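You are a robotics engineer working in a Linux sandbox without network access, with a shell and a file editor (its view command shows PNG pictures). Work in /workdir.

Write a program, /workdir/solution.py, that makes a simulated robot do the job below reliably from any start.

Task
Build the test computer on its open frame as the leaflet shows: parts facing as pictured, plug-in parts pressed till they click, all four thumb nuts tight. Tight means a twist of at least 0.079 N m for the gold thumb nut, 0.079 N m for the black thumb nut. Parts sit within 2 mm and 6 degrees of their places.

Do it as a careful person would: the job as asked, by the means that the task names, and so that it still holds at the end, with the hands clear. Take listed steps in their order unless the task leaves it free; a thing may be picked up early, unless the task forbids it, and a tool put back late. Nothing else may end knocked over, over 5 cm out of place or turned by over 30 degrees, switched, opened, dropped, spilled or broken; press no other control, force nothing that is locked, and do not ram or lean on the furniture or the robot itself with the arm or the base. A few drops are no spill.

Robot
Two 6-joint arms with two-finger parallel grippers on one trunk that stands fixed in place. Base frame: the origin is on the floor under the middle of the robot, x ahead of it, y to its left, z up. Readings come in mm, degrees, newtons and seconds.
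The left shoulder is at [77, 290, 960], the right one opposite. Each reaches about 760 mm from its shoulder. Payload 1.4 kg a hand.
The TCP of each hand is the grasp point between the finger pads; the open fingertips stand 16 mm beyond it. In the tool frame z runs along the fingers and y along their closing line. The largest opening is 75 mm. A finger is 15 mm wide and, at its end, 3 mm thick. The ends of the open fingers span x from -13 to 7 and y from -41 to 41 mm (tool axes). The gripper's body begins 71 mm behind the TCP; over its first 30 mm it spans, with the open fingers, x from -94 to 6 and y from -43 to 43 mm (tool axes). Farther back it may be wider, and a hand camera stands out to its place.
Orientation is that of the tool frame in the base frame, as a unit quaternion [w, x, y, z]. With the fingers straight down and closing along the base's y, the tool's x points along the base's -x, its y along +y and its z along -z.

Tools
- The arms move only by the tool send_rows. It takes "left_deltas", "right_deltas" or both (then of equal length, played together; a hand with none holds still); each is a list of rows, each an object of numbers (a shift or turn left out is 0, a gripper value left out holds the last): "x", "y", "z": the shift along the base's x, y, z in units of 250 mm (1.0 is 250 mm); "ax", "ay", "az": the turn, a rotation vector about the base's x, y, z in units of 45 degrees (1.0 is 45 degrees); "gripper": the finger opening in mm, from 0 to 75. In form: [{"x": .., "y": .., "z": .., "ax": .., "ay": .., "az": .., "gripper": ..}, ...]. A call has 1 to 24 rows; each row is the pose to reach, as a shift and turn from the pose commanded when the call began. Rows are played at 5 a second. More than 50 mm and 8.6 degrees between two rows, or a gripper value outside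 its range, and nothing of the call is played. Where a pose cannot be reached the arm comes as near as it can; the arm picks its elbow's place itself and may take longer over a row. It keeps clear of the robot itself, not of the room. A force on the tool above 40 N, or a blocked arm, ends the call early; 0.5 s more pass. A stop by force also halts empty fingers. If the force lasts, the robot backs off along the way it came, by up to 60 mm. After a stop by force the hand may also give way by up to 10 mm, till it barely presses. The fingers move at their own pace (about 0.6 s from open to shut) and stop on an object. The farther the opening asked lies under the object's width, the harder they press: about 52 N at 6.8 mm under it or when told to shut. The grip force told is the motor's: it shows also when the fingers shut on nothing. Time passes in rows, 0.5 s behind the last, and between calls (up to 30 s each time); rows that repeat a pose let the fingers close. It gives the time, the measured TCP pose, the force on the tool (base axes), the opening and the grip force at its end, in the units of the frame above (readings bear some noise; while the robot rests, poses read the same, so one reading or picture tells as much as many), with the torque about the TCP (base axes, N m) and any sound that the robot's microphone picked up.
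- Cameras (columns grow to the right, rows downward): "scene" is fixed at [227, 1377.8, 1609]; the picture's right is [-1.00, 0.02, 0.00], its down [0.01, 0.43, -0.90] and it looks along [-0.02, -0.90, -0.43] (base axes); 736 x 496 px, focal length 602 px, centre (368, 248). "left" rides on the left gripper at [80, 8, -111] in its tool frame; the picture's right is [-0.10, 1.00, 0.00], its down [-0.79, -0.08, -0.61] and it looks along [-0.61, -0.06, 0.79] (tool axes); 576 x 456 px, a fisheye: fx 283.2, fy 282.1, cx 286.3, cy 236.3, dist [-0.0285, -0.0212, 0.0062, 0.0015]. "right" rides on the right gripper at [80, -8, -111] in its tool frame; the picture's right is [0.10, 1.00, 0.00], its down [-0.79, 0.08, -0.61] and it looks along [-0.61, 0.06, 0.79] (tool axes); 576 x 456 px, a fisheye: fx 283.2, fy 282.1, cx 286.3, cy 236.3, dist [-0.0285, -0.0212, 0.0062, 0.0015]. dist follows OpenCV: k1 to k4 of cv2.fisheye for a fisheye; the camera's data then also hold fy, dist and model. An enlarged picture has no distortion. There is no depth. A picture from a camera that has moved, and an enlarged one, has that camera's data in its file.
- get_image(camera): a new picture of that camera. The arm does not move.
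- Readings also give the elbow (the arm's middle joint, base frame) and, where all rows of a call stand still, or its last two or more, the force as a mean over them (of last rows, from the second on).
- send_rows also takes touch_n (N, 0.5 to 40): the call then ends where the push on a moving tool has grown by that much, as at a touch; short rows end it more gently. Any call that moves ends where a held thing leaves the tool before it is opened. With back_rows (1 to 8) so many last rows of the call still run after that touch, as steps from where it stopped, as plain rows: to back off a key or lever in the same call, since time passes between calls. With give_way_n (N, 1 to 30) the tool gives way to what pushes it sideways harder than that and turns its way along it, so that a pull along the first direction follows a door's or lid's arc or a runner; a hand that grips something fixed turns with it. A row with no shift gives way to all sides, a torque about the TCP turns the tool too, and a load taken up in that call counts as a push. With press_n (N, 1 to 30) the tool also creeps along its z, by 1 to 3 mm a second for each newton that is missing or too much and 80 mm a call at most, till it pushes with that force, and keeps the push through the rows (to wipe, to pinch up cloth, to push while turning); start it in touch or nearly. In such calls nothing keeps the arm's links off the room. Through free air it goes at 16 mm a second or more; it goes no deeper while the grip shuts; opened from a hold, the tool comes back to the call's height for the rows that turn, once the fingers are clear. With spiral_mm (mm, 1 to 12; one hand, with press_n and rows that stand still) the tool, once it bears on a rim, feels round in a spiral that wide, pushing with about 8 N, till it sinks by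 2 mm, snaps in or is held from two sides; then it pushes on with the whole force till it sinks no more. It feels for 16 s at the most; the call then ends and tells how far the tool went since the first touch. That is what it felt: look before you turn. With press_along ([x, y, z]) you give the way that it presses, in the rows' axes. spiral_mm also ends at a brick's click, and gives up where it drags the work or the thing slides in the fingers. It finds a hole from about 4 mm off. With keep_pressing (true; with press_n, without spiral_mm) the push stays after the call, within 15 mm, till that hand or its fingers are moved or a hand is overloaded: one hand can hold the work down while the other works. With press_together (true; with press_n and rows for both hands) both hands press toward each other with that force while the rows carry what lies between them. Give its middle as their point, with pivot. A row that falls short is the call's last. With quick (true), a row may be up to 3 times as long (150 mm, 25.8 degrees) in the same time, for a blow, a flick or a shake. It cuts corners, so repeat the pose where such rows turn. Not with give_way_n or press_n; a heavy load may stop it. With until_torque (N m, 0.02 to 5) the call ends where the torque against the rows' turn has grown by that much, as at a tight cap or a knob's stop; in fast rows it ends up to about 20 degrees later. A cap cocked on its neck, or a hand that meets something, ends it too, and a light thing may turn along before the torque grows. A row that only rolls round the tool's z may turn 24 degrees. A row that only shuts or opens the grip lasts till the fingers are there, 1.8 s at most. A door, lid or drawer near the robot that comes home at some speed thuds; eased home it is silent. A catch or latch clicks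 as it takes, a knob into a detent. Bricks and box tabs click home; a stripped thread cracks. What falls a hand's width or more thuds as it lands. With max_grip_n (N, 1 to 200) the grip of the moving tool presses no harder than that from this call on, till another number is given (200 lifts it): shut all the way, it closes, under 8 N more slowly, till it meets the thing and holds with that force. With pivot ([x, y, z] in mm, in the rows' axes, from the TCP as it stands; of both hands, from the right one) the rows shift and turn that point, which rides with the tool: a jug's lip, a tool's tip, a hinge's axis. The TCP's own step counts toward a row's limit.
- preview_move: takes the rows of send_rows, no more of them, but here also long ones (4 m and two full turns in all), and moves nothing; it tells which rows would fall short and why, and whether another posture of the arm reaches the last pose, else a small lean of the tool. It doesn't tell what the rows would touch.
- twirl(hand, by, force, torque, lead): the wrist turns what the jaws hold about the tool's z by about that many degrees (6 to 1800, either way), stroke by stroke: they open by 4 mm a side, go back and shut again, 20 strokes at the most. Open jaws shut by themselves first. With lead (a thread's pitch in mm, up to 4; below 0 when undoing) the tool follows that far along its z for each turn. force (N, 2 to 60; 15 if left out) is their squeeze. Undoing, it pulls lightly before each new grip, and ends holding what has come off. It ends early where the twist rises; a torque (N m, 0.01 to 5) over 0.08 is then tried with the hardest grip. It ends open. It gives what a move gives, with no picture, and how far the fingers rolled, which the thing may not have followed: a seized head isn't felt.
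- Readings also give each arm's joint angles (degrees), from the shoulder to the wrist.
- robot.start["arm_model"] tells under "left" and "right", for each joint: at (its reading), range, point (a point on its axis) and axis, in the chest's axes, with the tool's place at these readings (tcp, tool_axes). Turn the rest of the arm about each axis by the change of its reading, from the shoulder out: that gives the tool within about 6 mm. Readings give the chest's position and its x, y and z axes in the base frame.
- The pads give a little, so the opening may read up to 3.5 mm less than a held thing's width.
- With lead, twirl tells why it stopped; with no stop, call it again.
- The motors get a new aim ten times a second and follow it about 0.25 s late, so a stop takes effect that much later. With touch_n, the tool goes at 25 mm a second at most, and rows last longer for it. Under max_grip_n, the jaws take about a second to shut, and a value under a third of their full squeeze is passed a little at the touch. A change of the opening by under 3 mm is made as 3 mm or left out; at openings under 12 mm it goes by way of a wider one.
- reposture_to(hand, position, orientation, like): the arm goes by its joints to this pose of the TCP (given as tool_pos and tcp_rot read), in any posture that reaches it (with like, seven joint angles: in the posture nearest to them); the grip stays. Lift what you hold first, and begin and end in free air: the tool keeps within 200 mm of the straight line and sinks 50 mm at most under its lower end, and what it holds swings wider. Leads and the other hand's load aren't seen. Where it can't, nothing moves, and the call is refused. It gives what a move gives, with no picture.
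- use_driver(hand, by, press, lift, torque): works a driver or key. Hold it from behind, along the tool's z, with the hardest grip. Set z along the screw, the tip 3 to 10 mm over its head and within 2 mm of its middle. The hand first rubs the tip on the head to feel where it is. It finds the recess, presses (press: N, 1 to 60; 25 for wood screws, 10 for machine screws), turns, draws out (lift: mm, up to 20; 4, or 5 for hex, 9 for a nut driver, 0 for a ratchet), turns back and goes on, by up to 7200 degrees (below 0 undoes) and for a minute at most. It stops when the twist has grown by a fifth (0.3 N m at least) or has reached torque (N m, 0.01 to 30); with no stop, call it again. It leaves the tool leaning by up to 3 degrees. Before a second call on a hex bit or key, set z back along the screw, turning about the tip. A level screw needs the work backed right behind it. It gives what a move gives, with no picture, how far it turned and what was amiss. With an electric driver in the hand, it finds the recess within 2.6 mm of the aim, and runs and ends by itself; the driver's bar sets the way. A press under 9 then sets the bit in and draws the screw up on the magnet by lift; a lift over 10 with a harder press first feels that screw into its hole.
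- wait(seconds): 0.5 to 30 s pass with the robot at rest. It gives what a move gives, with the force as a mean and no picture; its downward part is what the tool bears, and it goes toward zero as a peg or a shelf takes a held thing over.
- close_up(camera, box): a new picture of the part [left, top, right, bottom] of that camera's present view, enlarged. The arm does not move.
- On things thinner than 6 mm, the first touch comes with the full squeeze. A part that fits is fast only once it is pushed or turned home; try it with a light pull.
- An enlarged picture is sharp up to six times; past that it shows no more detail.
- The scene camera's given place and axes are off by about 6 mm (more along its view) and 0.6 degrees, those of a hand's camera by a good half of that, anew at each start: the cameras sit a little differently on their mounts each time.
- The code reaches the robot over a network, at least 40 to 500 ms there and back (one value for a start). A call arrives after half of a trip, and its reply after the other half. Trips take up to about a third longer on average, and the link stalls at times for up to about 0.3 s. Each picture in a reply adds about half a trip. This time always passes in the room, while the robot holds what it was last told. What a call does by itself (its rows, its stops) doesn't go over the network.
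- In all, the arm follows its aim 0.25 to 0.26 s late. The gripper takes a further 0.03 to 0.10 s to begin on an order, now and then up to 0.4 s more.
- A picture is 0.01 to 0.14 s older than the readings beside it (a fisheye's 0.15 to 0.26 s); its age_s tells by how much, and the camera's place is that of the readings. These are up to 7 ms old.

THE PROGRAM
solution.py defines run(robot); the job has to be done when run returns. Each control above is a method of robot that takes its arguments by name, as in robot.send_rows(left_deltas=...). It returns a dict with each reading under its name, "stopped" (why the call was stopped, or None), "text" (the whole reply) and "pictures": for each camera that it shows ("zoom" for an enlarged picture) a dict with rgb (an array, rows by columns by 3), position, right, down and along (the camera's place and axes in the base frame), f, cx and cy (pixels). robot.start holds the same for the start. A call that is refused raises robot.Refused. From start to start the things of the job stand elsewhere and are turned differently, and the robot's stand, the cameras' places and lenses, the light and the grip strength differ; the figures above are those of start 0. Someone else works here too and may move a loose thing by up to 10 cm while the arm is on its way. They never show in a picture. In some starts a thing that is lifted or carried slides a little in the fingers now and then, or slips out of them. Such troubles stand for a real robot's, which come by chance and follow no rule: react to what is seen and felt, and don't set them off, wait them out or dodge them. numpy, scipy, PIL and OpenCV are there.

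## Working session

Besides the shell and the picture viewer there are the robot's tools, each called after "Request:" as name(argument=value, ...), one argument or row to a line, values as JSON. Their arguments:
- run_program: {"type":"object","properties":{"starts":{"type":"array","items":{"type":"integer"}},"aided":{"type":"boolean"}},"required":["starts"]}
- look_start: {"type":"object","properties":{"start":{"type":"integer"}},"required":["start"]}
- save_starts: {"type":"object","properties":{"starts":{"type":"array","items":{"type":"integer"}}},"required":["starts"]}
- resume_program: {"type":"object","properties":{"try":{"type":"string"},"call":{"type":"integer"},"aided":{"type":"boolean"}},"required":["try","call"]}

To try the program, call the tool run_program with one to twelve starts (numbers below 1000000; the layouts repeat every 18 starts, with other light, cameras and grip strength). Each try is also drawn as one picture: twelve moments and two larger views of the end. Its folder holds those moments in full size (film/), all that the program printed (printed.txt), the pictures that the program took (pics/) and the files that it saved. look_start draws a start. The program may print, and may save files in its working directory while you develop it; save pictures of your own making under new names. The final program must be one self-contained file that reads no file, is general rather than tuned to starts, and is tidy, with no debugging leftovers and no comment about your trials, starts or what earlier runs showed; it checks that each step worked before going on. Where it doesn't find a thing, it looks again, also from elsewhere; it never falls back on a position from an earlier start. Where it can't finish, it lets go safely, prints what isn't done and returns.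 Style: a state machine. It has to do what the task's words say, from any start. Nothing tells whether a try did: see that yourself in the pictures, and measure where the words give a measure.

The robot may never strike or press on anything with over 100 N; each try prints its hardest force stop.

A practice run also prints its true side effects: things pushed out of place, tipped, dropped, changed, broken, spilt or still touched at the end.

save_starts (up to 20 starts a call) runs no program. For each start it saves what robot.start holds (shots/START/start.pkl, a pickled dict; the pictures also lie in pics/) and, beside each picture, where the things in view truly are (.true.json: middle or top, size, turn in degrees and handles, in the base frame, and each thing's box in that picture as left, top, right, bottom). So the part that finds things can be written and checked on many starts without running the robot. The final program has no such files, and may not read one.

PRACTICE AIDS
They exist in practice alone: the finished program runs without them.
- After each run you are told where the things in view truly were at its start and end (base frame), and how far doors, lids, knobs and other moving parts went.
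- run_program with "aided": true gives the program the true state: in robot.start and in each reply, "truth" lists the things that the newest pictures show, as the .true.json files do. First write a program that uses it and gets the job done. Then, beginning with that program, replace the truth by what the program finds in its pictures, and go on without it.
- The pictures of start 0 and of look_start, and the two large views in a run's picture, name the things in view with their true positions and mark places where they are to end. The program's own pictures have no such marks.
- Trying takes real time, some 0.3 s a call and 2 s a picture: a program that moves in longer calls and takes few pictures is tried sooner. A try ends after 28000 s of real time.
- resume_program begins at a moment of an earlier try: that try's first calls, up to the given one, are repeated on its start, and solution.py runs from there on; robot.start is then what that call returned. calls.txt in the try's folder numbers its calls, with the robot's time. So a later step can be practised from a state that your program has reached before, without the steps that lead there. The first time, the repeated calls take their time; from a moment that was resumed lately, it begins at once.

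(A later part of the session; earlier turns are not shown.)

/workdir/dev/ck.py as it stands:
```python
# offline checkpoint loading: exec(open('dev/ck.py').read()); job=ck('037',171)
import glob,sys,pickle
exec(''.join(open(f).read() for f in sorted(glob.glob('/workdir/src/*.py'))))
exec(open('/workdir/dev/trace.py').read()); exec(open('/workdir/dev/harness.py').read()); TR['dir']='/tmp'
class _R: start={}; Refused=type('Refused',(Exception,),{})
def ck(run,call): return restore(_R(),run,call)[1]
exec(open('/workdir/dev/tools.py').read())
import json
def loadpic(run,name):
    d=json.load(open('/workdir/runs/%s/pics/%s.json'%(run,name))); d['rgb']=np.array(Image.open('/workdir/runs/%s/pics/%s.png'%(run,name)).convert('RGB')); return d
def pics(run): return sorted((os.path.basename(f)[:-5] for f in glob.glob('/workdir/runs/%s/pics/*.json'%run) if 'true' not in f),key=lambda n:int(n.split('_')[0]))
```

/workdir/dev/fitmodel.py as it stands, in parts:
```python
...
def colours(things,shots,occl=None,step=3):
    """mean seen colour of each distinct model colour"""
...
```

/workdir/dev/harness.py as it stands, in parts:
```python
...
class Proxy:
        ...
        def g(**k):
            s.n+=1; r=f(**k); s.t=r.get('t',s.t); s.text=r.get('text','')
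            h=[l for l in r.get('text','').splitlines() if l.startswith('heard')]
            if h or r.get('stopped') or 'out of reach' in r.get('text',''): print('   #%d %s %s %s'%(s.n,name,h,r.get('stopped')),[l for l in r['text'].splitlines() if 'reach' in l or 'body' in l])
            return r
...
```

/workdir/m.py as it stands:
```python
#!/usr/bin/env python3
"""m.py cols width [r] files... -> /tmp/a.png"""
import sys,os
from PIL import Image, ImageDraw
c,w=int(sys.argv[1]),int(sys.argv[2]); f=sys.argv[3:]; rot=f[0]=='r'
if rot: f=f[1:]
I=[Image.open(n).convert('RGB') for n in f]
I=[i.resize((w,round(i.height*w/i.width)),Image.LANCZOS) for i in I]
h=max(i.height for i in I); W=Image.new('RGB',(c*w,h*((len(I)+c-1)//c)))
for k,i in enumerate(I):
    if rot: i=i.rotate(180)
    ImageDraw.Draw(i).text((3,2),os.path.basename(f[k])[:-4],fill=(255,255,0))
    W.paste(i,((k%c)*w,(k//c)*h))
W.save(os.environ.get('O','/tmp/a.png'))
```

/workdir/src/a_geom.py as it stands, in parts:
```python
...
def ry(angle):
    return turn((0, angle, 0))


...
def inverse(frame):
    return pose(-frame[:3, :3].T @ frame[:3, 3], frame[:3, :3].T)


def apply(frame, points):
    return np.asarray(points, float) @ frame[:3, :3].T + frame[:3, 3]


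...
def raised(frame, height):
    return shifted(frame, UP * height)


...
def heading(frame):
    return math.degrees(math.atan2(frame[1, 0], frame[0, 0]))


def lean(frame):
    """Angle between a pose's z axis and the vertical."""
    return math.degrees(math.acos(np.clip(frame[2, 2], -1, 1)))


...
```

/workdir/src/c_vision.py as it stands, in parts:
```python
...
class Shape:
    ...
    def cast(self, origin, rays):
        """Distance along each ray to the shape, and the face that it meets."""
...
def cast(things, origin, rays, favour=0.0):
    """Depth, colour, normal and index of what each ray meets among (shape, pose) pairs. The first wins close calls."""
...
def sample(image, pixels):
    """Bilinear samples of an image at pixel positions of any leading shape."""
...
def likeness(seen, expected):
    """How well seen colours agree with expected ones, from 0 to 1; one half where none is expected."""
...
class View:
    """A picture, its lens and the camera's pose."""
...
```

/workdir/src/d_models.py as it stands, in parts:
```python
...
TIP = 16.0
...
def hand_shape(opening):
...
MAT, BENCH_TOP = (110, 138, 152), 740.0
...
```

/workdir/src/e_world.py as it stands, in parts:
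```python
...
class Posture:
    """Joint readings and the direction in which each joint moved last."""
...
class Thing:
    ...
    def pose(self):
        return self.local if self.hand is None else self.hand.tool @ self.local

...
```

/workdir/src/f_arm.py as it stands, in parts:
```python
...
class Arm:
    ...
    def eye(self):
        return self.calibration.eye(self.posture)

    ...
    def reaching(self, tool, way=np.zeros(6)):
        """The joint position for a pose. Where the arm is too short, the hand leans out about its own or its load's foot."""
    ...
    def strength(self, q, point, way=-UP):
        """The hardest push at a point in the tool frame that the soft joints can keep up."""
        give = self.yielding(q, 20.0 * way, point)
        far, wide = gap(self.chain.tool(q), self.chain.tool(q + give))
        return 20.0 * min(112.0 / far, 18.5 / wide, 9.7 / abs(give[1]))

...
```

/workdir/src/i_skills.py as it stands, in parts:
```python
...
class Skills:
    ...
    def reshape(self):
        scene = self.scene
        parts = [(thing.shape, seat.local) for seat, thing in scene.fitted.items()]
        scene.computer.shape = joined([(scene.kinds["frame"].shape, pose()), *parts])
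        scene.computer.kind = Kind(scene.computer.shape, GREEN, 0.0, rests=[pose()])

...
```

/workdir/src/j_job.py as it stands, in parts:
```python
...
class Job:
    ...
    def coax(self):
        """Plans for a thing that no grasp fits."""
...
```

```bash
cd /workdir; sed -n 1,116p src/d_parts.py | cut -c1-170; sed -n '/^def grasps_of/,/^class Move/p' src/h_plan.py
```

```text
# --------------------------------------------------------------------- kinds

class Pinch:
    """Two opposite faces for the fingers: their middle, the direction across them, their measures and a cost."""

    def __init__(self, middle, across, width, length, height, bites=(7.0, 13.0, 22.0), up=UP, cost=0.0):
        self.middle, self.across, self.width, self.cost = np.array(middle, float), np.array(across, float), width, cost
        self.face = np.array([np.cross(up, across), up], float)
        self.size, self.bites = np.array([length, height], float), bites


class Mark:
    """A telling colour of a shape, where it is and about how much of it shows."""

    def __init__(self, shape, colour):
        marked = [solid for solid in shape.solids if np.abs(solid.colour - colour).max() < 25]
        areas = np.array([ConvexHull(solid.corners).area for solid in marked])
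        self.colour, self.patch = colour, min(areas.sum() / 4, 1.5 * shape.radius ** 2)
        self.at = marked[areas.argmax()].corners.mean(0) if areas.max() > 0.4 * areas.sum() else shape.middle


class Kind:
    """A sort of thing: its shape, telling colours, weight in newtons, how often it repeats round z and where to press it."""

    def __init__(self, shape, colours, weight, pinches=(), repeats=1, centre=None, rests=None, crown=(0, 0), bored=False):
        self.shape, self.weight, self.pinches, self.repeats, self.bored = shape, weight, pinches, repeats, bored
        self.marks = [Mark(shape, colour) for colour in np.reshape(colours, (-1, 3)).astype(float)]
        self.centre = shape.middle if centre is None else np.array(centre, float)
        self.rests = rests or self.find_rests()
        above = np.array([(*crown, 150.0)]) + [(x, y, 0) for x in (-3, 0, 3) for y in (-3, 0, 3)]
        self.crown = np.array([*crown, 150 - min(150, *(shape.cast(point, -UP[None])[0][0] for point in above))])

    def skin(self):
        """Points on its outside, for checking that it is carried clear."""
        hull = ConvexHull(self.shape.corners)
        sides = self.shape.corners[np.vstack([hull.simplices[:, :2], hull.simplices[:, 1:], hull.simplices[:, ::2]])]
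        points = np.vstack([self.shape.corners[hull.vertices], points_along(sides, 6.0)[0]])
        return points[spaced(points, range(len(points)), 9.0, 400)]

    def stands(self):
        """The poses in which it may be left. A small thing may also be left leaning, to fall onto its foot."""
        turns = [pose(axes=rz(angle)) for angle in range(0, 360, 360 // min(self.repeats, 4))]
        stands = [rest @ each for rest in self.rests for each in ([pose()] if rest[2, 2] > 0.99 else turns) if rest[2, 2] > -0.9]
        leaning = [pose(axes=turn(21.0 * rz(angle)[:, 0])) for angle in range(0, 360, 90) if self.shape.radius < 20]
        return stands, [raised(frame, -apply(frame, self.shape.corners)[:, 2].min()) for frame in leaning]

    def find_rests(self):
        """The poses in which it lies firmly on a level top, upright ones first."""
        hull = ConvexHull(self.shape.corners)
        rests, seen = [], []
        for plane in sorted(hull.equations, key=lambda plane: plane[2]):
            down = plane[:3]
            key = np.r_[down[2], math.hypot(*down[:2]) * np.exp(1j * self.repeats * math.atan2(down[1], down[0]))]
            if any(np.abs(key - other).max() < 0.1 for other in seen):
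                continue
            hinge = np.cross(down, -UP) if abs(down[2]) < 0.9999 else np.array([1.0, 0.0, 0.0])
            rest = pose(axes=turn(unit(hinge) * math.degrees(math.acos(np.clip(-down[2], -1, 1)))))
            centre, corners = apply(rest, self.centre), apply(rest, self.shape.corners)
            floor = corners[:, 2].min()
            foot = cv2.convexHull(corners[corners[:, 2] < floor + 0.1, :2].astype(np.float32))
            if cv2.pointPolygonTest(foot, tuple(centre[:2]), True) > 0.09 * (centre[2] - floor):
                seen.append(key)
                rests.append(shifted(rest, (-centre[0], -centre[1], -floor)))
        return rests


ALONG_X, ALONG_Y = (1, 0, 0), (0, 1, 0)


def square_pinches(width, zs):
    return [Pinch((0, 0, sum(zs) / 2), across, width, width, zs[1] - zs[0]) for across in (ALONG_X, ALONG_Y)]


def nut_kind(shape, colour):
    pinches = [Pinch((0, 0, 6.8), rz(angle)[:, 0], 13.5, 13.5, 13.5, (7.0, 10.0)) for angle in range(0, 180, 15)]
    return Kind(shape, colour, 0.1, pinches, 16, bored=True)


def catalogue():
    spacers = [Pinch((x, y, PLATE_TOP + 5), rz(angle)[:, 0], 8.5, 9, 10, (7.5,)) for x, y in STUDS for angle in (0, 60, 120)]
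    board = [Pinch((-53.5, 0, 3.5), ry(-lean)[:, 0], 27.3, 50, 7, (6.0 - 0.28 * lean,), ry(-lean)[:, 2], 5.0 * lean) for lean in (0, 3, 5)]
    cooler = [Pinch((0, 0, 70.6), ALONG_X, 35.8, 79.8, 70.3), *square_pinches(37, (0, 13)),
              *(Pinch((0, y, 70.6), UP, 70.3, 50, 35.8, (5.7,), ALONG_X, 2.0) for y in (-6, 0, 6)),
              *(Pinch((x, side * 41.8, 39), ALONG_Y, 3, 26, 14, (10.0, 12.0)) for x in (-28, -30, -32) for side in (1, -1))]
    card = [Pinch((-11, 7.5, 41), ALONG_Y, 16.7, 109, 50), Pinch((-11, 8.3, 41.1), UP, 49.8, 50, 15, (11.0,), ALONG_Y),
            Pinch((0, 0, 34), UP, 68, 50, 3.4, (6.2,), ALONG_Y)]
    processor = [*(Pinch((0, 0, 2.3), across, 40, 26, 4.7, (4.0,)) for across in (ALONG_X, ALONG_Y)),
                 Pinch((0, 0, 2.35), UP, 4.7, 37, 37, (11.0,), ALONG_X)]
    contact_frame = [Pinch((0, 0, 3.5), ALONG_X, 54, 50, 7, (6.0, 8.0)),
                     *(Pinch((side * 18, 0, 3.5), ALONG_Y, 54, 18, 7, (6.0, 8.0), cost=2.0) for side in (1, -1)),
                     *(Pinch((0, side * 45, 3.5), ALONG_X, 18, 12, 7, (6.0, 8.0)) for side in (1, -1)),
                     *(Pinch((side * 23, 0, 3.5), UP, 7, 50, 8, (9.0,), ALONG_X) for side in (1, -1))]
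    return {
        "frame": Kind(frame_model(), PLATE, 24.0, spacers),
        "mainboard": Kind(board_model(), GREEN, 3.4, board, centre=(15, 0, 5)),
        "gold nut": nut_kind(nut_model(GOLD, GOLD), GOLD),
        "black nut": nut_kind(nut_model((27, 29, 30), (46, 48, 48)), BLACK),
        "processor": Kind(processor_model(), (SILVER, GREEN, SCARLET), 0.3, processor),
        "contact frame": Kind(contact_frame_model(), RED, 0.3, contact_frame, 2),
        "heat sink": Kind(heat_sink_model(), (34, 57, 96), 0.1, square_pinches(20, (0, 17.9)), 4, (0, 0, 7)),
        "power module": Kind(power_model(), ((175, 148, 50), GREY), 0.3, [Pinch((-8, 0.2, 24), ALONG_Y, 8.1, 30, 25),
                                                                          Pinch((0, 0, 5.5), ALONG_X, 50, 8, 11, (6.5,))]),
        "memory": Kind(memory_model(), (94, 72, 140), 0.3, [Pinch((0, 0, 20), ALONG_X, 7, 129, 24),
                                                            Pinch((0, 0, 16.4), UP, 32.8, 50, 6.8, (5.8,), ALONG_X)]),
        "cooler": Kind(cooler_model(), (COPPER, BLACK), 2.5, cooler, centre=(-3, 0, 52)),
        "fan": Kind(fan_model(), (46, 48, 48), 0.8, [Pinch((0, 0, 0), ALONG_X, 25, 80, 80)],
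                    rests=[*(pose((0, 0, 40), rx(roll)) for roll in (0, 90, -90, 180)), *(pose((0, 0, 12.5), ry(tilt)) for tilt in (90, -90))]),
        "button": Kind(button_model(), BLACK, 0.1, square_pinches(16, (0.8, 17.1)), 4),
        "drive": Kind(drive_model(), (70, 126, 130), 0.6, [Pinch((0, 0, 50), ALONG_Y, 7, 70, 100),
                                                           Pinch((0, 0, 40), ALONG_X, 70, 7, 50, (6.0,))]),
        "card": Kind(card_model(), ((128, 60, 62), BLACK), 1.5, card, crown=(0, 9.5)),
    }
def grasps_of(kind):
    """The grasps that the hand can slip over the thing along its fingers."""
    grasps = Grasps(*zip(*(grasp for pinch in kind.pinches for grasp in grasps_at(pinch, kind))))
    grasps.rooms = own_rooms(kind.shape, grasps.frames, grasps.widths)
    return grasps.some(grasps.rooms >= 0)


def one_grasp(kind, frame, width):
    return Grasps([frame], [width], [0.0], np.maximum(own_rooms(kind.shape, frame[None], np.array([width])), 0))


def crowding(grasps):
    """For all pairs of grasps, a cost for the two hands' closeness; infinite where they would meet."""
    grid, corner, step = hand_field()
    result, extras = np.zeros((len(grasps.frames),) * 2), GLOVE.extras[::3]
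    points = GLOVE.at(grasps.frames, grasps.widths + 14, slice(None, None, 3))
    for k, (frame, width) in enumerate(zip(grasps.frames, grasps.widths)):
        local = apply(inverse(frame), points)
        local[..., 1] = np.abs(local[..., 1]) - (width / 2 + 7) * (local[..., 2] > -66)
        cells = np.clip(np.rint((local - corner) / step), 0, np.array(grid.shape) - 1).astype(int)
        spare = grid[tuple(np.moveaxis(cells, -1, 0))] - 7.0 - 3.0 * extras
        result[k] = np.where(spare.min(1) > 0, np.maximum(16.0 - spare[:, extras == 3].min(1), 0) / 5, np.inf)
    return result + result.T


@functools.lru_cache(maxsize=None)
def hand_field():
    """Distances from a shut hand on a grid."""
    corner, step = np.array([-140.0, -60.0, -240.0]), 4.0
    cells = np.stack(np.meshgrid(np.arange(72), np.arange(40), np.arange(76), indexing="ij"), -1)
    shape = hand_shape(0.0)
    return np.array([shape.distance(corner + step * layer.reshape(-1, 3)) for layer in cells]).reshape(72, 40, 76), corner, step


# ---------------------------------------------------------------------- routes

SHALLOWER = np.array([0.0, 1.5, 3.0])


class Move:
```

```bash
cd /workdir; n=$(grep -n "^coax fan" runs/067_start141/printed.txt | head -1 | cut -d: -f1); sed -n "$((n-4)),+50p" runs/067_start141/printed.txt | cut -c1-170; grep -h -A4 "^coax fan drag.* 20.0 " runs/06[3-7]_*/printed.txt | grep -E "^(coax|dragged)" | cut -c1-110 | head -40
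```

```text
inspect [0.22 0.28] -0.05 0.26
== checkpoint 636 accept cooler t=1478 real=2565
choose fan
== checkpoint 636 coax fan t=1478 real=2566
coax fan drag right -19.84 20.0 [-11.85  -1.9    0.  ] [ 791.16 -182.59  751.52]
== checkpoint 636 drag fan t=1478 real=2571
189 meas fan           ok  q0.73 s0.76 c0.70 n326 su1.6 tw[ 0.7  1.  -4.   0.2  0.3  0.3] @[ 803.7 -179.7  747.5]
dragged [-11.85  -1.9    0.  ] [-10.49  -0.23  -1.41] [ 2.9 -0.1  3.6]
190 meas fan           ok  q0.74 s0.76 c0.72 n319 su1.2 tw[ 3.   1.3 -2.5  0.1  0.1  0.2] @[ 794.2 -181.3  749. ]
choose fan
== checkpoint 650 coax fan t=1520 real=2614
coax fan drag right -29.87 20.0 [-19.91 -38.7    0.  ] [ 775.   -220.    751.02]
== checkpoint 650 drag fan t=1520 real=2622
191 meas fan           ok  q0.65 s0.56 c0.75 n440 su1.9 tw[ 1.3  0.4  1.1 -0.1  0.3 -0. ] @[ 796.2 -180.9  752.1]
dragged [-19.91 -38.7    0.  ] [-17.63 -41.75  -0.89] [2.4 1.6 3.8]
192 meas fan           ok  q0.74 s0.70 c0.77 n472 su0.8 tw[ 5.  -0.1  0.1 -0.2  0.7  0.5] @[ 780.  -220.1  751.1]
choose fan
== checkpoint 663 coax fan t=1554 real=2661
coax fan drag right -29.66 20.0 [-23.85  -2.65   0.  ] [ 756.07 -222.77  751.03]
== checkpoint 663 drag fan t=1554 real=2665
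swinging [ 0.12 -0.26  0.5  -0.23  0.03 -0.02]
193 meas fan           ok  q0.78 s0.78 c0.78 n465 su2.5 tw[ 1.3  2.9 -0.5  0.4 -0.3  0.5] @[ 781.2 -217.2  750.5]
dragged [-23.85  -2.65   0.  ] [-25.78  -4.32  -9.06] [ 3.5 -0.3  2. ]
194 meas fan           ok  q0.76 s0.73 c0.79 n455 su2.8 tw[22.3  4.2 -0.4 -0.1 -0.   0. ] @[ 778.4 -218.6  750.7]
choose fan
== checkpoint 677 coax fan t=1585 real=2702
coax fan drag right -29.96 20.0 [-23.85  -2.7    0.  ] [ 754.19 -221.49  750.81]
== checkpoint 677 drag fan t=1585 real=2704
195 meas fan           ok  q0.78 s0.78 c0.78 n471 su1.9 tw[ 1.7  1.3 -0.4  0.4 -0.2  0.4] @[ 779.7 -217.5  750.4]
dragged [-23.85  -2.7    0.  ] [-27.42  -2.77  -9.17] [5.  0.2 2.8]
196 meas fan           ok  q0.75 s0.73 c0.76 n464 su3.0 tw[24.1  2.9  0.  -0.  -0.1  0. ] @[ 778.3 -218.6  750.8]
choose fan
== checkpoint 687 coax fan t=1608 real=2731
coax fan drag right -29.84 20.0 [-23.85  -2.7    0.  ] [ 753.92 -221.46  750.67]
== checkpoint 687 drag fan t=1608 real=2736
197 meas fan           ok  q0.76 s0.78 c0.75 n473 su1.9 tw[ 1.6  1.3 -0.4  0.3 -0.2  0.4] @[ 779.4 -217.5  750.3]
dragged [-23.85  -2.7    0.  ] [-28.49  -4.83  -8.8 ] [4.3 0.1 2.4]
198 meas fan           ok  q0.77 s0.73 c0.81 n464 su3.0 tw[24.3  2.8 -0.1  0.1  0.   0. ] @[ 778.2 -218.7  750.6]
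choose fan
== checkpoint 700 coax fan t=1640 real=2771
coax fan drag right -29.82 20.0 [-23.85  -2.7    0.  ] [ 753.83 -221.54  750.5 ]
== checkpoint 700 drag fan t=1640 real=2775
199 meas fan           ok  q0.77 s0.78 c0.77 n476 su1.8 tw[ 1.9  0.9 -0.3  0.3 -0.3  0.3] @[ 779.5 -218.   750.2]
dragged [-23.85  -2.7    0.  ] [-27.39  -3.84  -9.24] [3.9 0.2 2.2]
200 meas fan           ok  q0.74 s0.72 c0.77 n458 su2.9 tw[23.5  2.3  0.  -0.   0.  -0. ] @[ 777.3 -219.3  750.5]
choose fan
== checkpoint 711 coax fan t=1666 real=2797
coax fan drag right -29.89 20.0 [-23.85  -2.68   0.  ] [ 752.97 -222.11  750.37]
== checkpoint 711 drag fan t=1666 real=2800
201 meas fan           ok  q0.69 s0.63 c0.75 n500 su1.2 tw[ 1.2  0.6  0.8 -0.   0.   0.1] @[ 778.  -218.8  751.2]
dragged [-23.85  -2.68   0.  ] [-25.96  -3.45  -8.74] [5.2 1.3 2.9]
coax fan drag right -29.57 20.0 [ 30.11 -16.33   0.  ] [ 735.  -290.   754.7]
dragged [ 30.11 -16.33   0.  ] [ 32.66 -17.59  -0.56] [-2.4  0.   5.1]
coax fan drag right -25.87 20.0 [ 15.58 -20.49   0.  ] [ 745.   -310.    754.62]
dragged [ 15.58 -20.49   0.  ] [ 13.99 -28.06  -2.64] [-2.6  1.4  5.3]
coax fan drag right -36.47 20.0 [ -5.7  -50.85   0.  ] [ 735.   -380.    754.69]
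dragged [ -5.7  -50.85   0.  ] [ -5.72 -48.06  -0.97] [-1.9  3.1  5.6]
coax fan drag right -44.56 20.0 [-53.35 -36.73   0.  ] [ 685.   -415.    753.93]
dragged [-53.35 -36.73   0.  ] [-77.24 -32.41 -25.29] [2.1 0.5 0.6]
coax fan drag right -43.87 20.0 [-49.86 -34.59   0.  ] [ 690.   -410.    752.76]
dragged [-49.86 -34.59   0.  ] [-55.02 -26.88  -9.07] [3.6 1.  1.9]
coax fan drag right -44.37 20.0 [-51.6  -36.62   0.  ] [ 690.  -410.   753.7]
dragged [-51.6  -36.62   0.  ] [-53.77 -35.88  -1.46] [2.6 0.5 5.1]
coax fan drag right -26.71 20.0 [-18.73 -37.85   0.  ] [ 780.   -215.    753.01]
dragged [-18.73 -37.85   0.  ] [-23.3  -28.83  -5.38] [3.2 2.9 2.3]
coax fan drag right -9.65 20.0 [-11.88  -1.71   0.  ] [ 789.2  -194.97  752.47]
coax fan drag right -15.76 20.0 [-11.87  -1.78   0.  ] [ 794.11 -189.82  753.06]
dragged [-11.87  -1.78   0.  ] [-27.47  -3.18 -25.09] [ 2.7  1.  -0.1]
coax fan drag right -28.87 20.0 [-23.88  -2.37   0.  ] [ 768.12 -229.79  752.5 ]
dragged [-23.88  -2.37   0.  ] [-22.54  -2.53  -1.49] [2.4 0.4 4.4]
coax fan drag right -30.7 20.0 [-20.14 -41.66   0.  ] [ 750.   -270.    752.46]
dragged [-20.14 -41.66   0.  ] [-20.88 -44.59  -0.57] [2.9 1.5 3.8]
coax fan drag right -28.03 20.0 [-23.98  -0.94   0.  ] [ 733.94 -273.67  752.16]
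dragged [-23.98  -0.94   0.  ] [-24.17  -2.91  -1.05] [ 5.1 -0.2  4.5]
coax fan drag right -26.91 20.0 [-23.98  -0.97   0.  ] [ 717.19 -273.32  752.15]
dragged [-23.98  -0.97   0.  ] [-21.08  -2.66  -1.16] [3.5 0.3 4.8]
coax fan drag right -29.54 20.0 [ 29.7  -16.34   0.  ] [ 735.   -290.    754.43]
dragged [ 29.7  -16.34   0.  ] [ 30.64 -19.7   -0.86] [-1.8 -0.5  4.2]
coax fan drag right -25.68 20.0 [ 16.6  -19.33   0.  ] [ 745.  -310.   754.3]
dragged [ 16.6  -19.33   0.  ] [ 15.01 -26.87  -2.42] [-2.4  0.7  4. ]
coax fan drag right -34.89 20.0 [-12.01 -33.48   0.  ] [ 730.  -380.   752.9]
dragged [-12.01 -33.48   0.  ] [-11.32 -37.79  -0.89] [1.5 0.4 4.6]
coax fan drag right -44.64 20.0 [-58.35 -28.03   0.  ] [ 675.   -415.    752.79]
dragged [-58.35 -28.03   0.  ] [-59.17 -27.51  -1.59] [2.2 0.4 4.6]
coax fan drag right -29.05 20.0 [ 29.93 -14.14   0.  ] [ 730.   -290.    754.66]
dragged [ 29.93 -14.14   0.  ] [ 32.63 -14.35  -0.61] [-2.3  0.7  4.6]
coax fan drag right -28.43 20.0 [ 12.02 -31.14   0.  ] [ 735.   -320.    754.61]
dragged [ 12.02 -31.14   0.  ] [  9.14 -40.31  -0.99] [-2.4  0.6  6.2]
coax fan drag right -29.92 20.0 [  1.86 -25.1    0.  ] [ 730.  -370.   753.7]
dragged [  1.86 -25.1    0.  ] [ -6.09 -23.51 -10.04] [-2.2  1.7  4.3]
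coax fan drag right -35.68 20.0 [ -8.38 -38.44   0.  ] [ 725.  -380.   753.9]
```

```bash
cd /workdir; cat > /tmp/t3.py <<'E'
exec(open('/workdir/dev/ck.py').read())
np.set_printoptions(precision=1,suppress=True,linewidth=150)
for run,call in (('067_start141',636),('067_start141',650),('067_start141',663),('067_start141',677)):
    job=ck(run,call)
    if job.state=='coax': job.coax()
    m=job.move; th=job.thing; arm=m.arm
    tool=th.pose@m.grasp
    print(call,'fan',th.middle,'heading',heading(th.pose@pose(axes=ry(90))), 'shift',m.shift)
    print('  z',tool[:3,2],'y',tool[:3,1],'pitch',180-lean(tool))
    up=np.sign(tool[2,1])
    tip=apply(tool,(0.3,10*up,TIP)); print('  upper tip',tip,'in fan frame',apply(inverse(th.pose),tip))
    for dz in (4,-1):
        t=raised(tool,dz); q=arm.reaching(t); got=arm.calibration.tool(Posture(q,np.zeros(6)))
        print('  q',q,'miss',(got-t)[:3,3],'strength',arm.strength(q,np.array([0,0,TIP])))
E
python3 /tmp/t3.py; ./m.py 3 480 runs/067_start141/m191.jpg runs/067_start141/m193.jpg runs/067_start141/m194.jpg; sed -n '/^def fan_model/,/^def /p' src/d_models.py
```

```text
636 fan [ 803.  -180.7  751.5] heading -54.97217109176489 shift [-11.8  -1.9   0. ]
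  z [ 0.7  0.4 -0.6] y [-0.5 -0.3 -0.8] pitch 55.00000000000004
  upper tip [ 768.7 -192.1  763.9] in fan frame [ 12.5 -34.5  10.4]
  q [   7.9   79.1   48.3    4.1   72.7 -103.6] miss [0. 0. 0.] strength 8.58296366833234
  q [   7.9   79.9   47.8    3.8   72.7 -103.6] miss [0. 0. 0.] strength 8.566618366223794
650 fan [ 794.9 -181.3  751. ] heading -54.74502850460999 shift [-19.9 -38.7   0. ]
  z [ 0.6  0.4 -0.7] y [-0.6 -0.4 -0.7] pitch 45.00000000000006
  upper tip [ 750.1 -178.3  763.4] in fan frame [ 12.5 -34.8  28.4]
  q [  10.2   78.5   41.8   21.5   76.9 -104.7] miss [0. 0. 0.] strength 9.709640650925696
  q [  10.2   79.1   41.6   21.    76.9 -104.7] miss [0. 0. 0.] strength 9.687015125183258
663 fan [ 779.9 -220.1  751. ] heading -54.24256397024321 shift [-23.9  -2.6   0. ]
  z [ 0.7  0.2 -0.7] y [-0.7 -0.2 -0.7] pitch 45.00000000000006
  upper tip [ 747.2 -232.6  763.9] in fan frame [ 12.6 -33.9   9.1]
  q [  8.6  74.6  49.9  15.4  86.3 -95. ] miss [0. 0. 0.] strength 9.88422699649751
  q [  8.6  75.2  49.8  14.9  86.3 -95. ] miss [0. 0. 0.] strength 9.862495382775988
677 fan [ 778.  -218.8  750.8] heading -54.23888073318316 shift [-23.8  -2.7   0. ]
  z [ 0.7  0.2 -0.7] y [-0.7 -0.2 -0.7] pitch 45.00000000000003
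  upper tip [ 744.4 -231.6  763.7] in fan frame [ 12.6 -34.9   9.4]
  q [  8.8  73.8  51.7  14.4  86.3 -94.8] miss [0. 0. 0.] strength 9.912427707999328
  q [  8.8  74.5  51.5  13.9  86.3 -94.8] miss [0. 0. 0.] strength 9.890935960595172
def fan_model():
    """Origin: the fan's middle. The grille with the bright hub faces -x."""
    solids = [box((-12.5, 12.5), (-40, 40), (-40, 40), (46, 48, 48))]
    for side, hub in ((-1, SILVER), (1, (46, 48, 48))):
        face = pose((12.5 * side, 0, 0), ry(90 * side))
        solids += [rod(0, 0, 75, (0, 0.02), None, face, sharp=False), rod(0, 0, 27.6, (0, 0.5), hub, face, sharp=side < 0)]
        solids += [rod(i * 35.4, j * 35.4, 6, (0, 0.05), SILVER, face, sides=10) for i in (1, -1) for j in (1, -1)]
    return Shape(solids)


def rotor_model():
```

View /tmp/a.png

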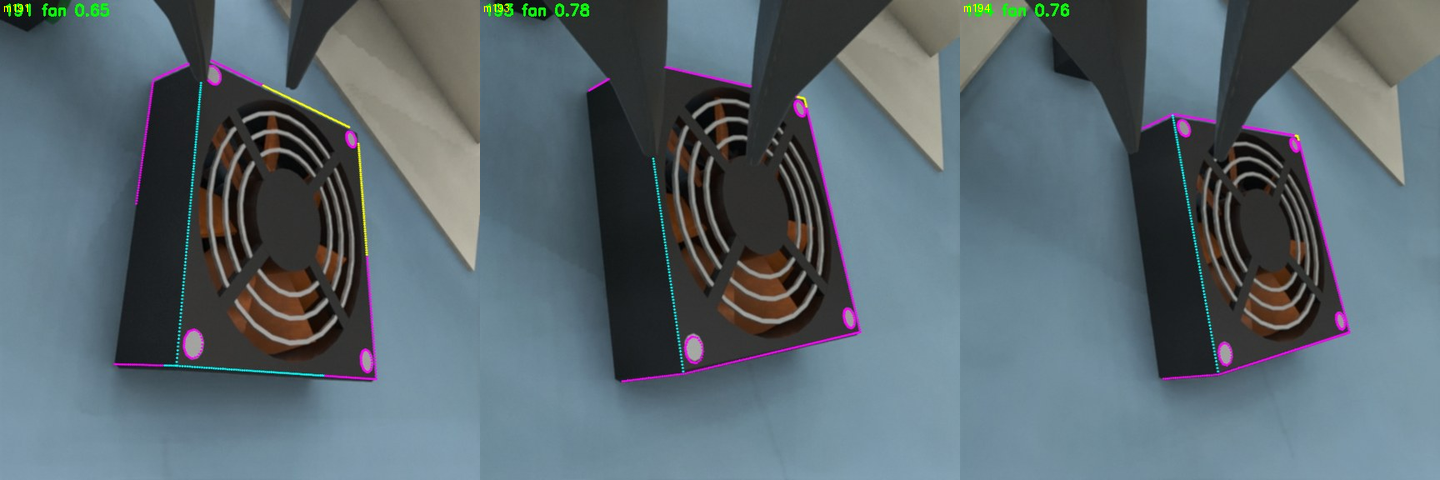

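```bash
cd /workdir; cp -r src old/ctx31; grep -n -E "^(MAT|FINGER|.*FINGER,.*=)" src/*.py | cut -c1-220; sed -n '/^def tones/,/^def stains/p' src/c_vision.py; cat > /tmp/t4.py <<'E'
exec(open('/workdir/dev/ck.py').read())
np.set_printoptions(precision=2,suppress=True,linewidth=170)
for run in sorted(os.path.basename(p) for p in glob.glob('/workdir/runs/06[4-7]_*')):
  for side in ('left','right'):
    names=[n for n in pics(run)[:40] if n.endswith(side) and not n.startswith('000')]
    if not names: continue
    d=loadpic(run,names[0]); view=View(d)
    view.eye=view.read
    pixels = np.stack(np.meshgrid(*(np.arange(0, size, 4) for size in view.size)), -1).reshape(-1, 2)
    rays=view.rays(pixels); colours=sample(view.rgb,pixels)
    m=1 if side=='left' else -1
    r=np.array([-0.10*m,1,0]);dn=np.array([-0.79,-0.08*m,-0.61]);al=np.array([-0.61,-0.06*m,0.79])
    mount=pose((80,8*m,-111),np.c_[r,dn,al]); tool=view.eye@np.linalg.inv(mount)
    hand=np.isfinite(cast([(hand_shape(75.0),tool)],view.eye[:3,3],rays)[0])
    f=np.median(colours[hand],0); f2=np.median(colours[hand]/colours[hand].mean(1,keepdims=True).clip(1),0)
    down=rays[:,2]<-0.5
    old=colours[down&(likeness(colours,np.array(MAT,float))>0.5)]
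    new=colours[down&(likeness(colours/f2,np.array(MAT,float))>0.5)]
    print(run,side[0],hand.sum(),f,f2,'old',len(old),MAT/np.median(old,0),'new',len(new),MAT/np.median(new,0),'ratio',(lambda g:g/g.mean())(MAT/np.median(new,0)*f2))
E
python3 /tmp/t4.py 2>&1 | cut -c4-170 | awk 'NR%2==0 || /137/'
```

```text
src/d_models.py:6:FINGER = (74, 77, 76)
src/d_models.py:8:FINGER_LEVELS = ((TIP, -5.9, 0.1, 2.8), (-11.3, -29.7, 0.9, 7.6), (-52.0, -65.4, 3.5, 24.5))
src/d_models.py:204:MAT, BENCH_TOP = (110, 138, 152), 740.0
def tones(rgb):
    """Brightness and two colour axes that do not change with exposure."""
    logs = np.log(np.maximum(rgb, 0) + 12.0)
    red, green, blue = logs[..., 0], logs[..., 1], logs[..., 2]
    return np.stack([(red + green + blue) / 3, red - blue, green - (red + blue) / 2], -1)


def likeness(seen, expected):
    """How well seen colours agree with expected ones, from 0 to 1; one half where none is expected."""
    want = tones(np.nan_to_num(expected, nan=100.0))
    miss = tones(seen) - want
    darkness = np.maximum(5.5 * np.exp(-miss[..., 0] - want[..., 0]) - 0.12, 0.0)
    slack = 0.13 + 0.3 * np.hypot(want[..., 1], want[..., 2]) + darkness
    dimming = np.where(miss[..., 0] < 0, 0.62, 0.48)
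    value = np.exp(-0.5 * ((miss[..., 0] / dimming) ** 2 + (miss[..., 1] ** 2 + miss[..., 2] ** 2) / slack ** 2))
    return np.where(np.isnan(expected[..., 0]), 0.5, value)


def stains(seen, expected, size):
_start31 r 3367 [68. 67. 60.] [1.04 1.03 0.93] old 4697 [1.06 1.1  1.14] new 4785 [1.06 1.1  1.14] ratio [1.   1.03 0.97]
_start37 l 3372 [75. 74. 73.] [1.01 1.   0.99] old 2328 [0.74 0.78 0.78] new 2355 [0.74 0.78 0.78] ratio [0.97 1.02 1.01]
_start38 l 3372 [79. 83. 84.] [0.96 1.02 1.03] old 1794 [0.93 0.93 0.9 ] new 1534 [0.92 0.91 0.89] ratio [0.98 1.02 1.  ]
_start39 l 3372 [96. 96. 92.] [1.01 1.02 0.97] old 1945 [0.89 0.91 0.92] new 1994 [0.89 0.91 0.92] ratio [0.99 1.02 0.98]
_start40 l 3372 [93. 89. 80.] [1.06 1.02 0.92] old 2307 [0.8  0.87 0.92] new 2491 [0.8  0.87 0.93] ratio [0.98 1.03 0.98]
_start41 l 3372 [90. 88. 89.] [1.01 0.99 1.  ] old 1985 [0.94 0.99 0.97] new 1989 [0.94 0.99 0.97] ratio [0.98 1.02 1.01]
_start42 l 3372 [118. 111. 102.] [1.07 1.   0.93] old 2224 [0.71 0.78 0.81] new 2353 [0.71 0.78 0.81] ratio [0.98 1.03 0.99]
_start43 l 3372 [115. 118. 110.] [0.99 1.03 0.98] old 2329 [0.74 0.75 0.76] new 2368 [0.74 0.75 0.76] ratio [0.98 1.03 0.99]
_start44 r 3367 [93. 94. 93.] [1.   1.01 0.99] old 3512 [0.87 0.88 0.87] new 3511 [0.87 0.88 0.87] ratio [0.99 1.02 0.99]
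_start46 r 3367 [78. 82. 81.] [0.97 1.02 1.01] old 5549 [0.97 0.95 0.94] new 5387 [0.97 0.95 0.93] ratio [0.99 1.02 0.99]
_start47 r 3367 [86. 86. 81.] [1.02 1.01 0.96] old 4888 [0.68 0.72 0.72] new 4983 [0.68 0.72 0.72] ratio [0.98 1.03 0.98]
_start56 l 3372 [60. 61. 60.] [1.   1.01 0.99] old 1522 [0.83 0.86 0.86] new 1554 [0.83 0.86 0.86] ratio [0.98 1.02 1.  ]
_start81 l 3372 [84.5 83.  79. ] [1.03 1.01 0.96] old 1747 [0.89 0.93 0.96] new 1804 [0.89 0.93 0.96] ratio [0.98 1.02 0.99]
_start87 l 3372 [79. 78. 67.] [1.05 1.04 0.91] old 1862 [1.21 1.23 1.32] new 1983 [1.2  1.23 1.33] ratio [1.01 1.03 0.97]
_start108 l 3372 [64. 67. 67.] [0.98 1.01 1.01] old 2514 [0.85 0.87 0.86] new 2351 [0.85 0.87 0.85] ratio [0.97 1.02 1.01]
_start109 l 3372 [83. 82. 81.] [1.01 1.01 0.98] old 2205 [1.08 1.11 1.09] new 2244 [1.08 1.11 1.09] ratio [1.   1.02 0.98]
_start110 l 3372 [91. 90. 85.] [1.02 1.01 0.96] old 1497 [0.84 0.89 0.92] new 1567 [0.84 0.9  0.92] ratio [0.97 1.03 1.  ]
_start111 l 3372 [80. 80. 79.] [1.   1.01 0.99] old 1998 [0.83 0.87 0.87] new 2016 [0.83 0.87 0.87] ratio [0.97 1.02 1.01]
_start114 l 3372 [81. 87. 88.] [0.95 1.03 1.03] old 3037 [0.93 0.91 0.9 ] new 2343 [0.92 0.89 0.87] ratio [0.97 1.02 1.  ]
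_start115 l 3372 [82. 79. 78.] [1.03 0.99 0.98] old 2240 [0.89 0.96 0.96] new 2302 [0.89 0.96 0.96] ratio [0.97 1.02 1.01]
_start116 l 3372 [93. 92. 86.] [1.03 1.03 0.95] old 1505 [1.05 1.08 1.12] new 1552 [1.04 1.08 1.13] ratio [0.99 1.02 0.99]
_start117 l 3372 [85. 89. 86.] [0.98 1.02 1.  ] old 1909 [0.8  0.82 0.82] new 1801 [0.8  0.81 0.82] ratio [0.96 1.03 1.01]
_start120 l 3372 [100. 103. 103.] [0.97 1.01 1.02] old 2511 [0.78 0.8  0.79] new 2136 [0.77 0.79 0.77] ratio [0.96 1.03 1.01]
_start121 l 3372 [71. 73. 68.] [1.01 1.03 0.96] old 2199 [0.96 0.97 0.99] new 2270 [0.96 0.97 0.99] ratio [0.99 1.03 0.98]
_start124 l 3372 [102. 104. 101.] [1.   1.02 0.99] old 2061 [0.84 0.86 0.87] new 2069 [0.84 0.86 0.87] ratio [0.98 1.02 1.  ]
_start125 l 3372 [84. 85. 86.] [0.99 1.   1.01] old 2063 [0.86 0.88 0.86] new 2028 [0.86 0.88 0.85] ratio [0.98 1.02 1.  ]
_start126 l 3372 [79. 84. 88.] [0.95 1.   1.05] old 3531 [0.9  0.9  0.87] new 2337 [0.85 0.85 0.8 ] ratio [0.97 1.02 1.01]
_start128 r 3367 [107. 107. 101.] [1.02 1.02 0.96] old 3857 [0.62 0.65 0.66] new 3952 [0.62 0.65 0.66] ratio [0.98 1.03 0.99]
_start129 r 3367 [102. 100.  95.] [1.03 1.02 0.96] old 3657 [0.89 0.92 0.92] new 3732 [0.89 0.92 0.93] ratio [1.   1.02 0.98]
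_start130 r 3367 [85. 81. 76.] [1.05 1.   0.95] old 4427 [1.06 1.11 1.11] new 4531 [1.06 1.12 1.11] ratio [1.01 1.03 0.96]
_start131 r 3367 [86. 88. 90.] [0.97 1.   1.03] old 4291 [0.96 0.96 0.91] new 4173 [0.96 0.95 0.91] ratio [0.99 1.01 0.99]
_start134 r 3367 [85. 84. 81.] [1.01 1.01 0.98] old 3394 [0.98 1.01 1.01] new 3431 [0.98 1.01 1.01] ratio [1.   1.02 0.98]
_start135 r 3367 [93. 95. 95.] [0.98 1.01 1.01] old 3963 [0.85 0.86 0.84] new 3922 [0.85 0.86 0.84] ratio [0.98 1.03 0.99]
_start137 l 3372 [70. 79. 86.] [0.89 1.01 1.1 ] old 7317 [0.83 0.91 0.99] new 2050 [0.87 0.81 0.75] ratio [0.96 1.02 1.02]
_start137 r 3367 [55. 62. 65.] [0.91 1.02 1.07] old 5827 [0.97 0.93 0.86] new 4907 [0.96 0.92 0.86] ratio [0.96 1.03 1.01]
_start140 l 3372 [63. 61. 58.] [1.03 1.01 0.95] old 2442 [1.01 1.05 1.09] new 2554 [1.01 1.06 1.09] ratio [0.99 1.02 0.99]
_start141 l 3372 [83. 85. 81.] [0.99 1.02 0.98] old 1996 [0.86 0.86 0.86] new 2008 [0.86 0.86 0.86] ratio [0.99 1.02 0.99]
_start142 l 3372 [77. 79. 76.] [0.99 1.02 0.99] old 2049 [1.07 1.07 1.07] new 2044 [1.07 1.07 1.07] ratio [0.99 1.02 0.99]
```

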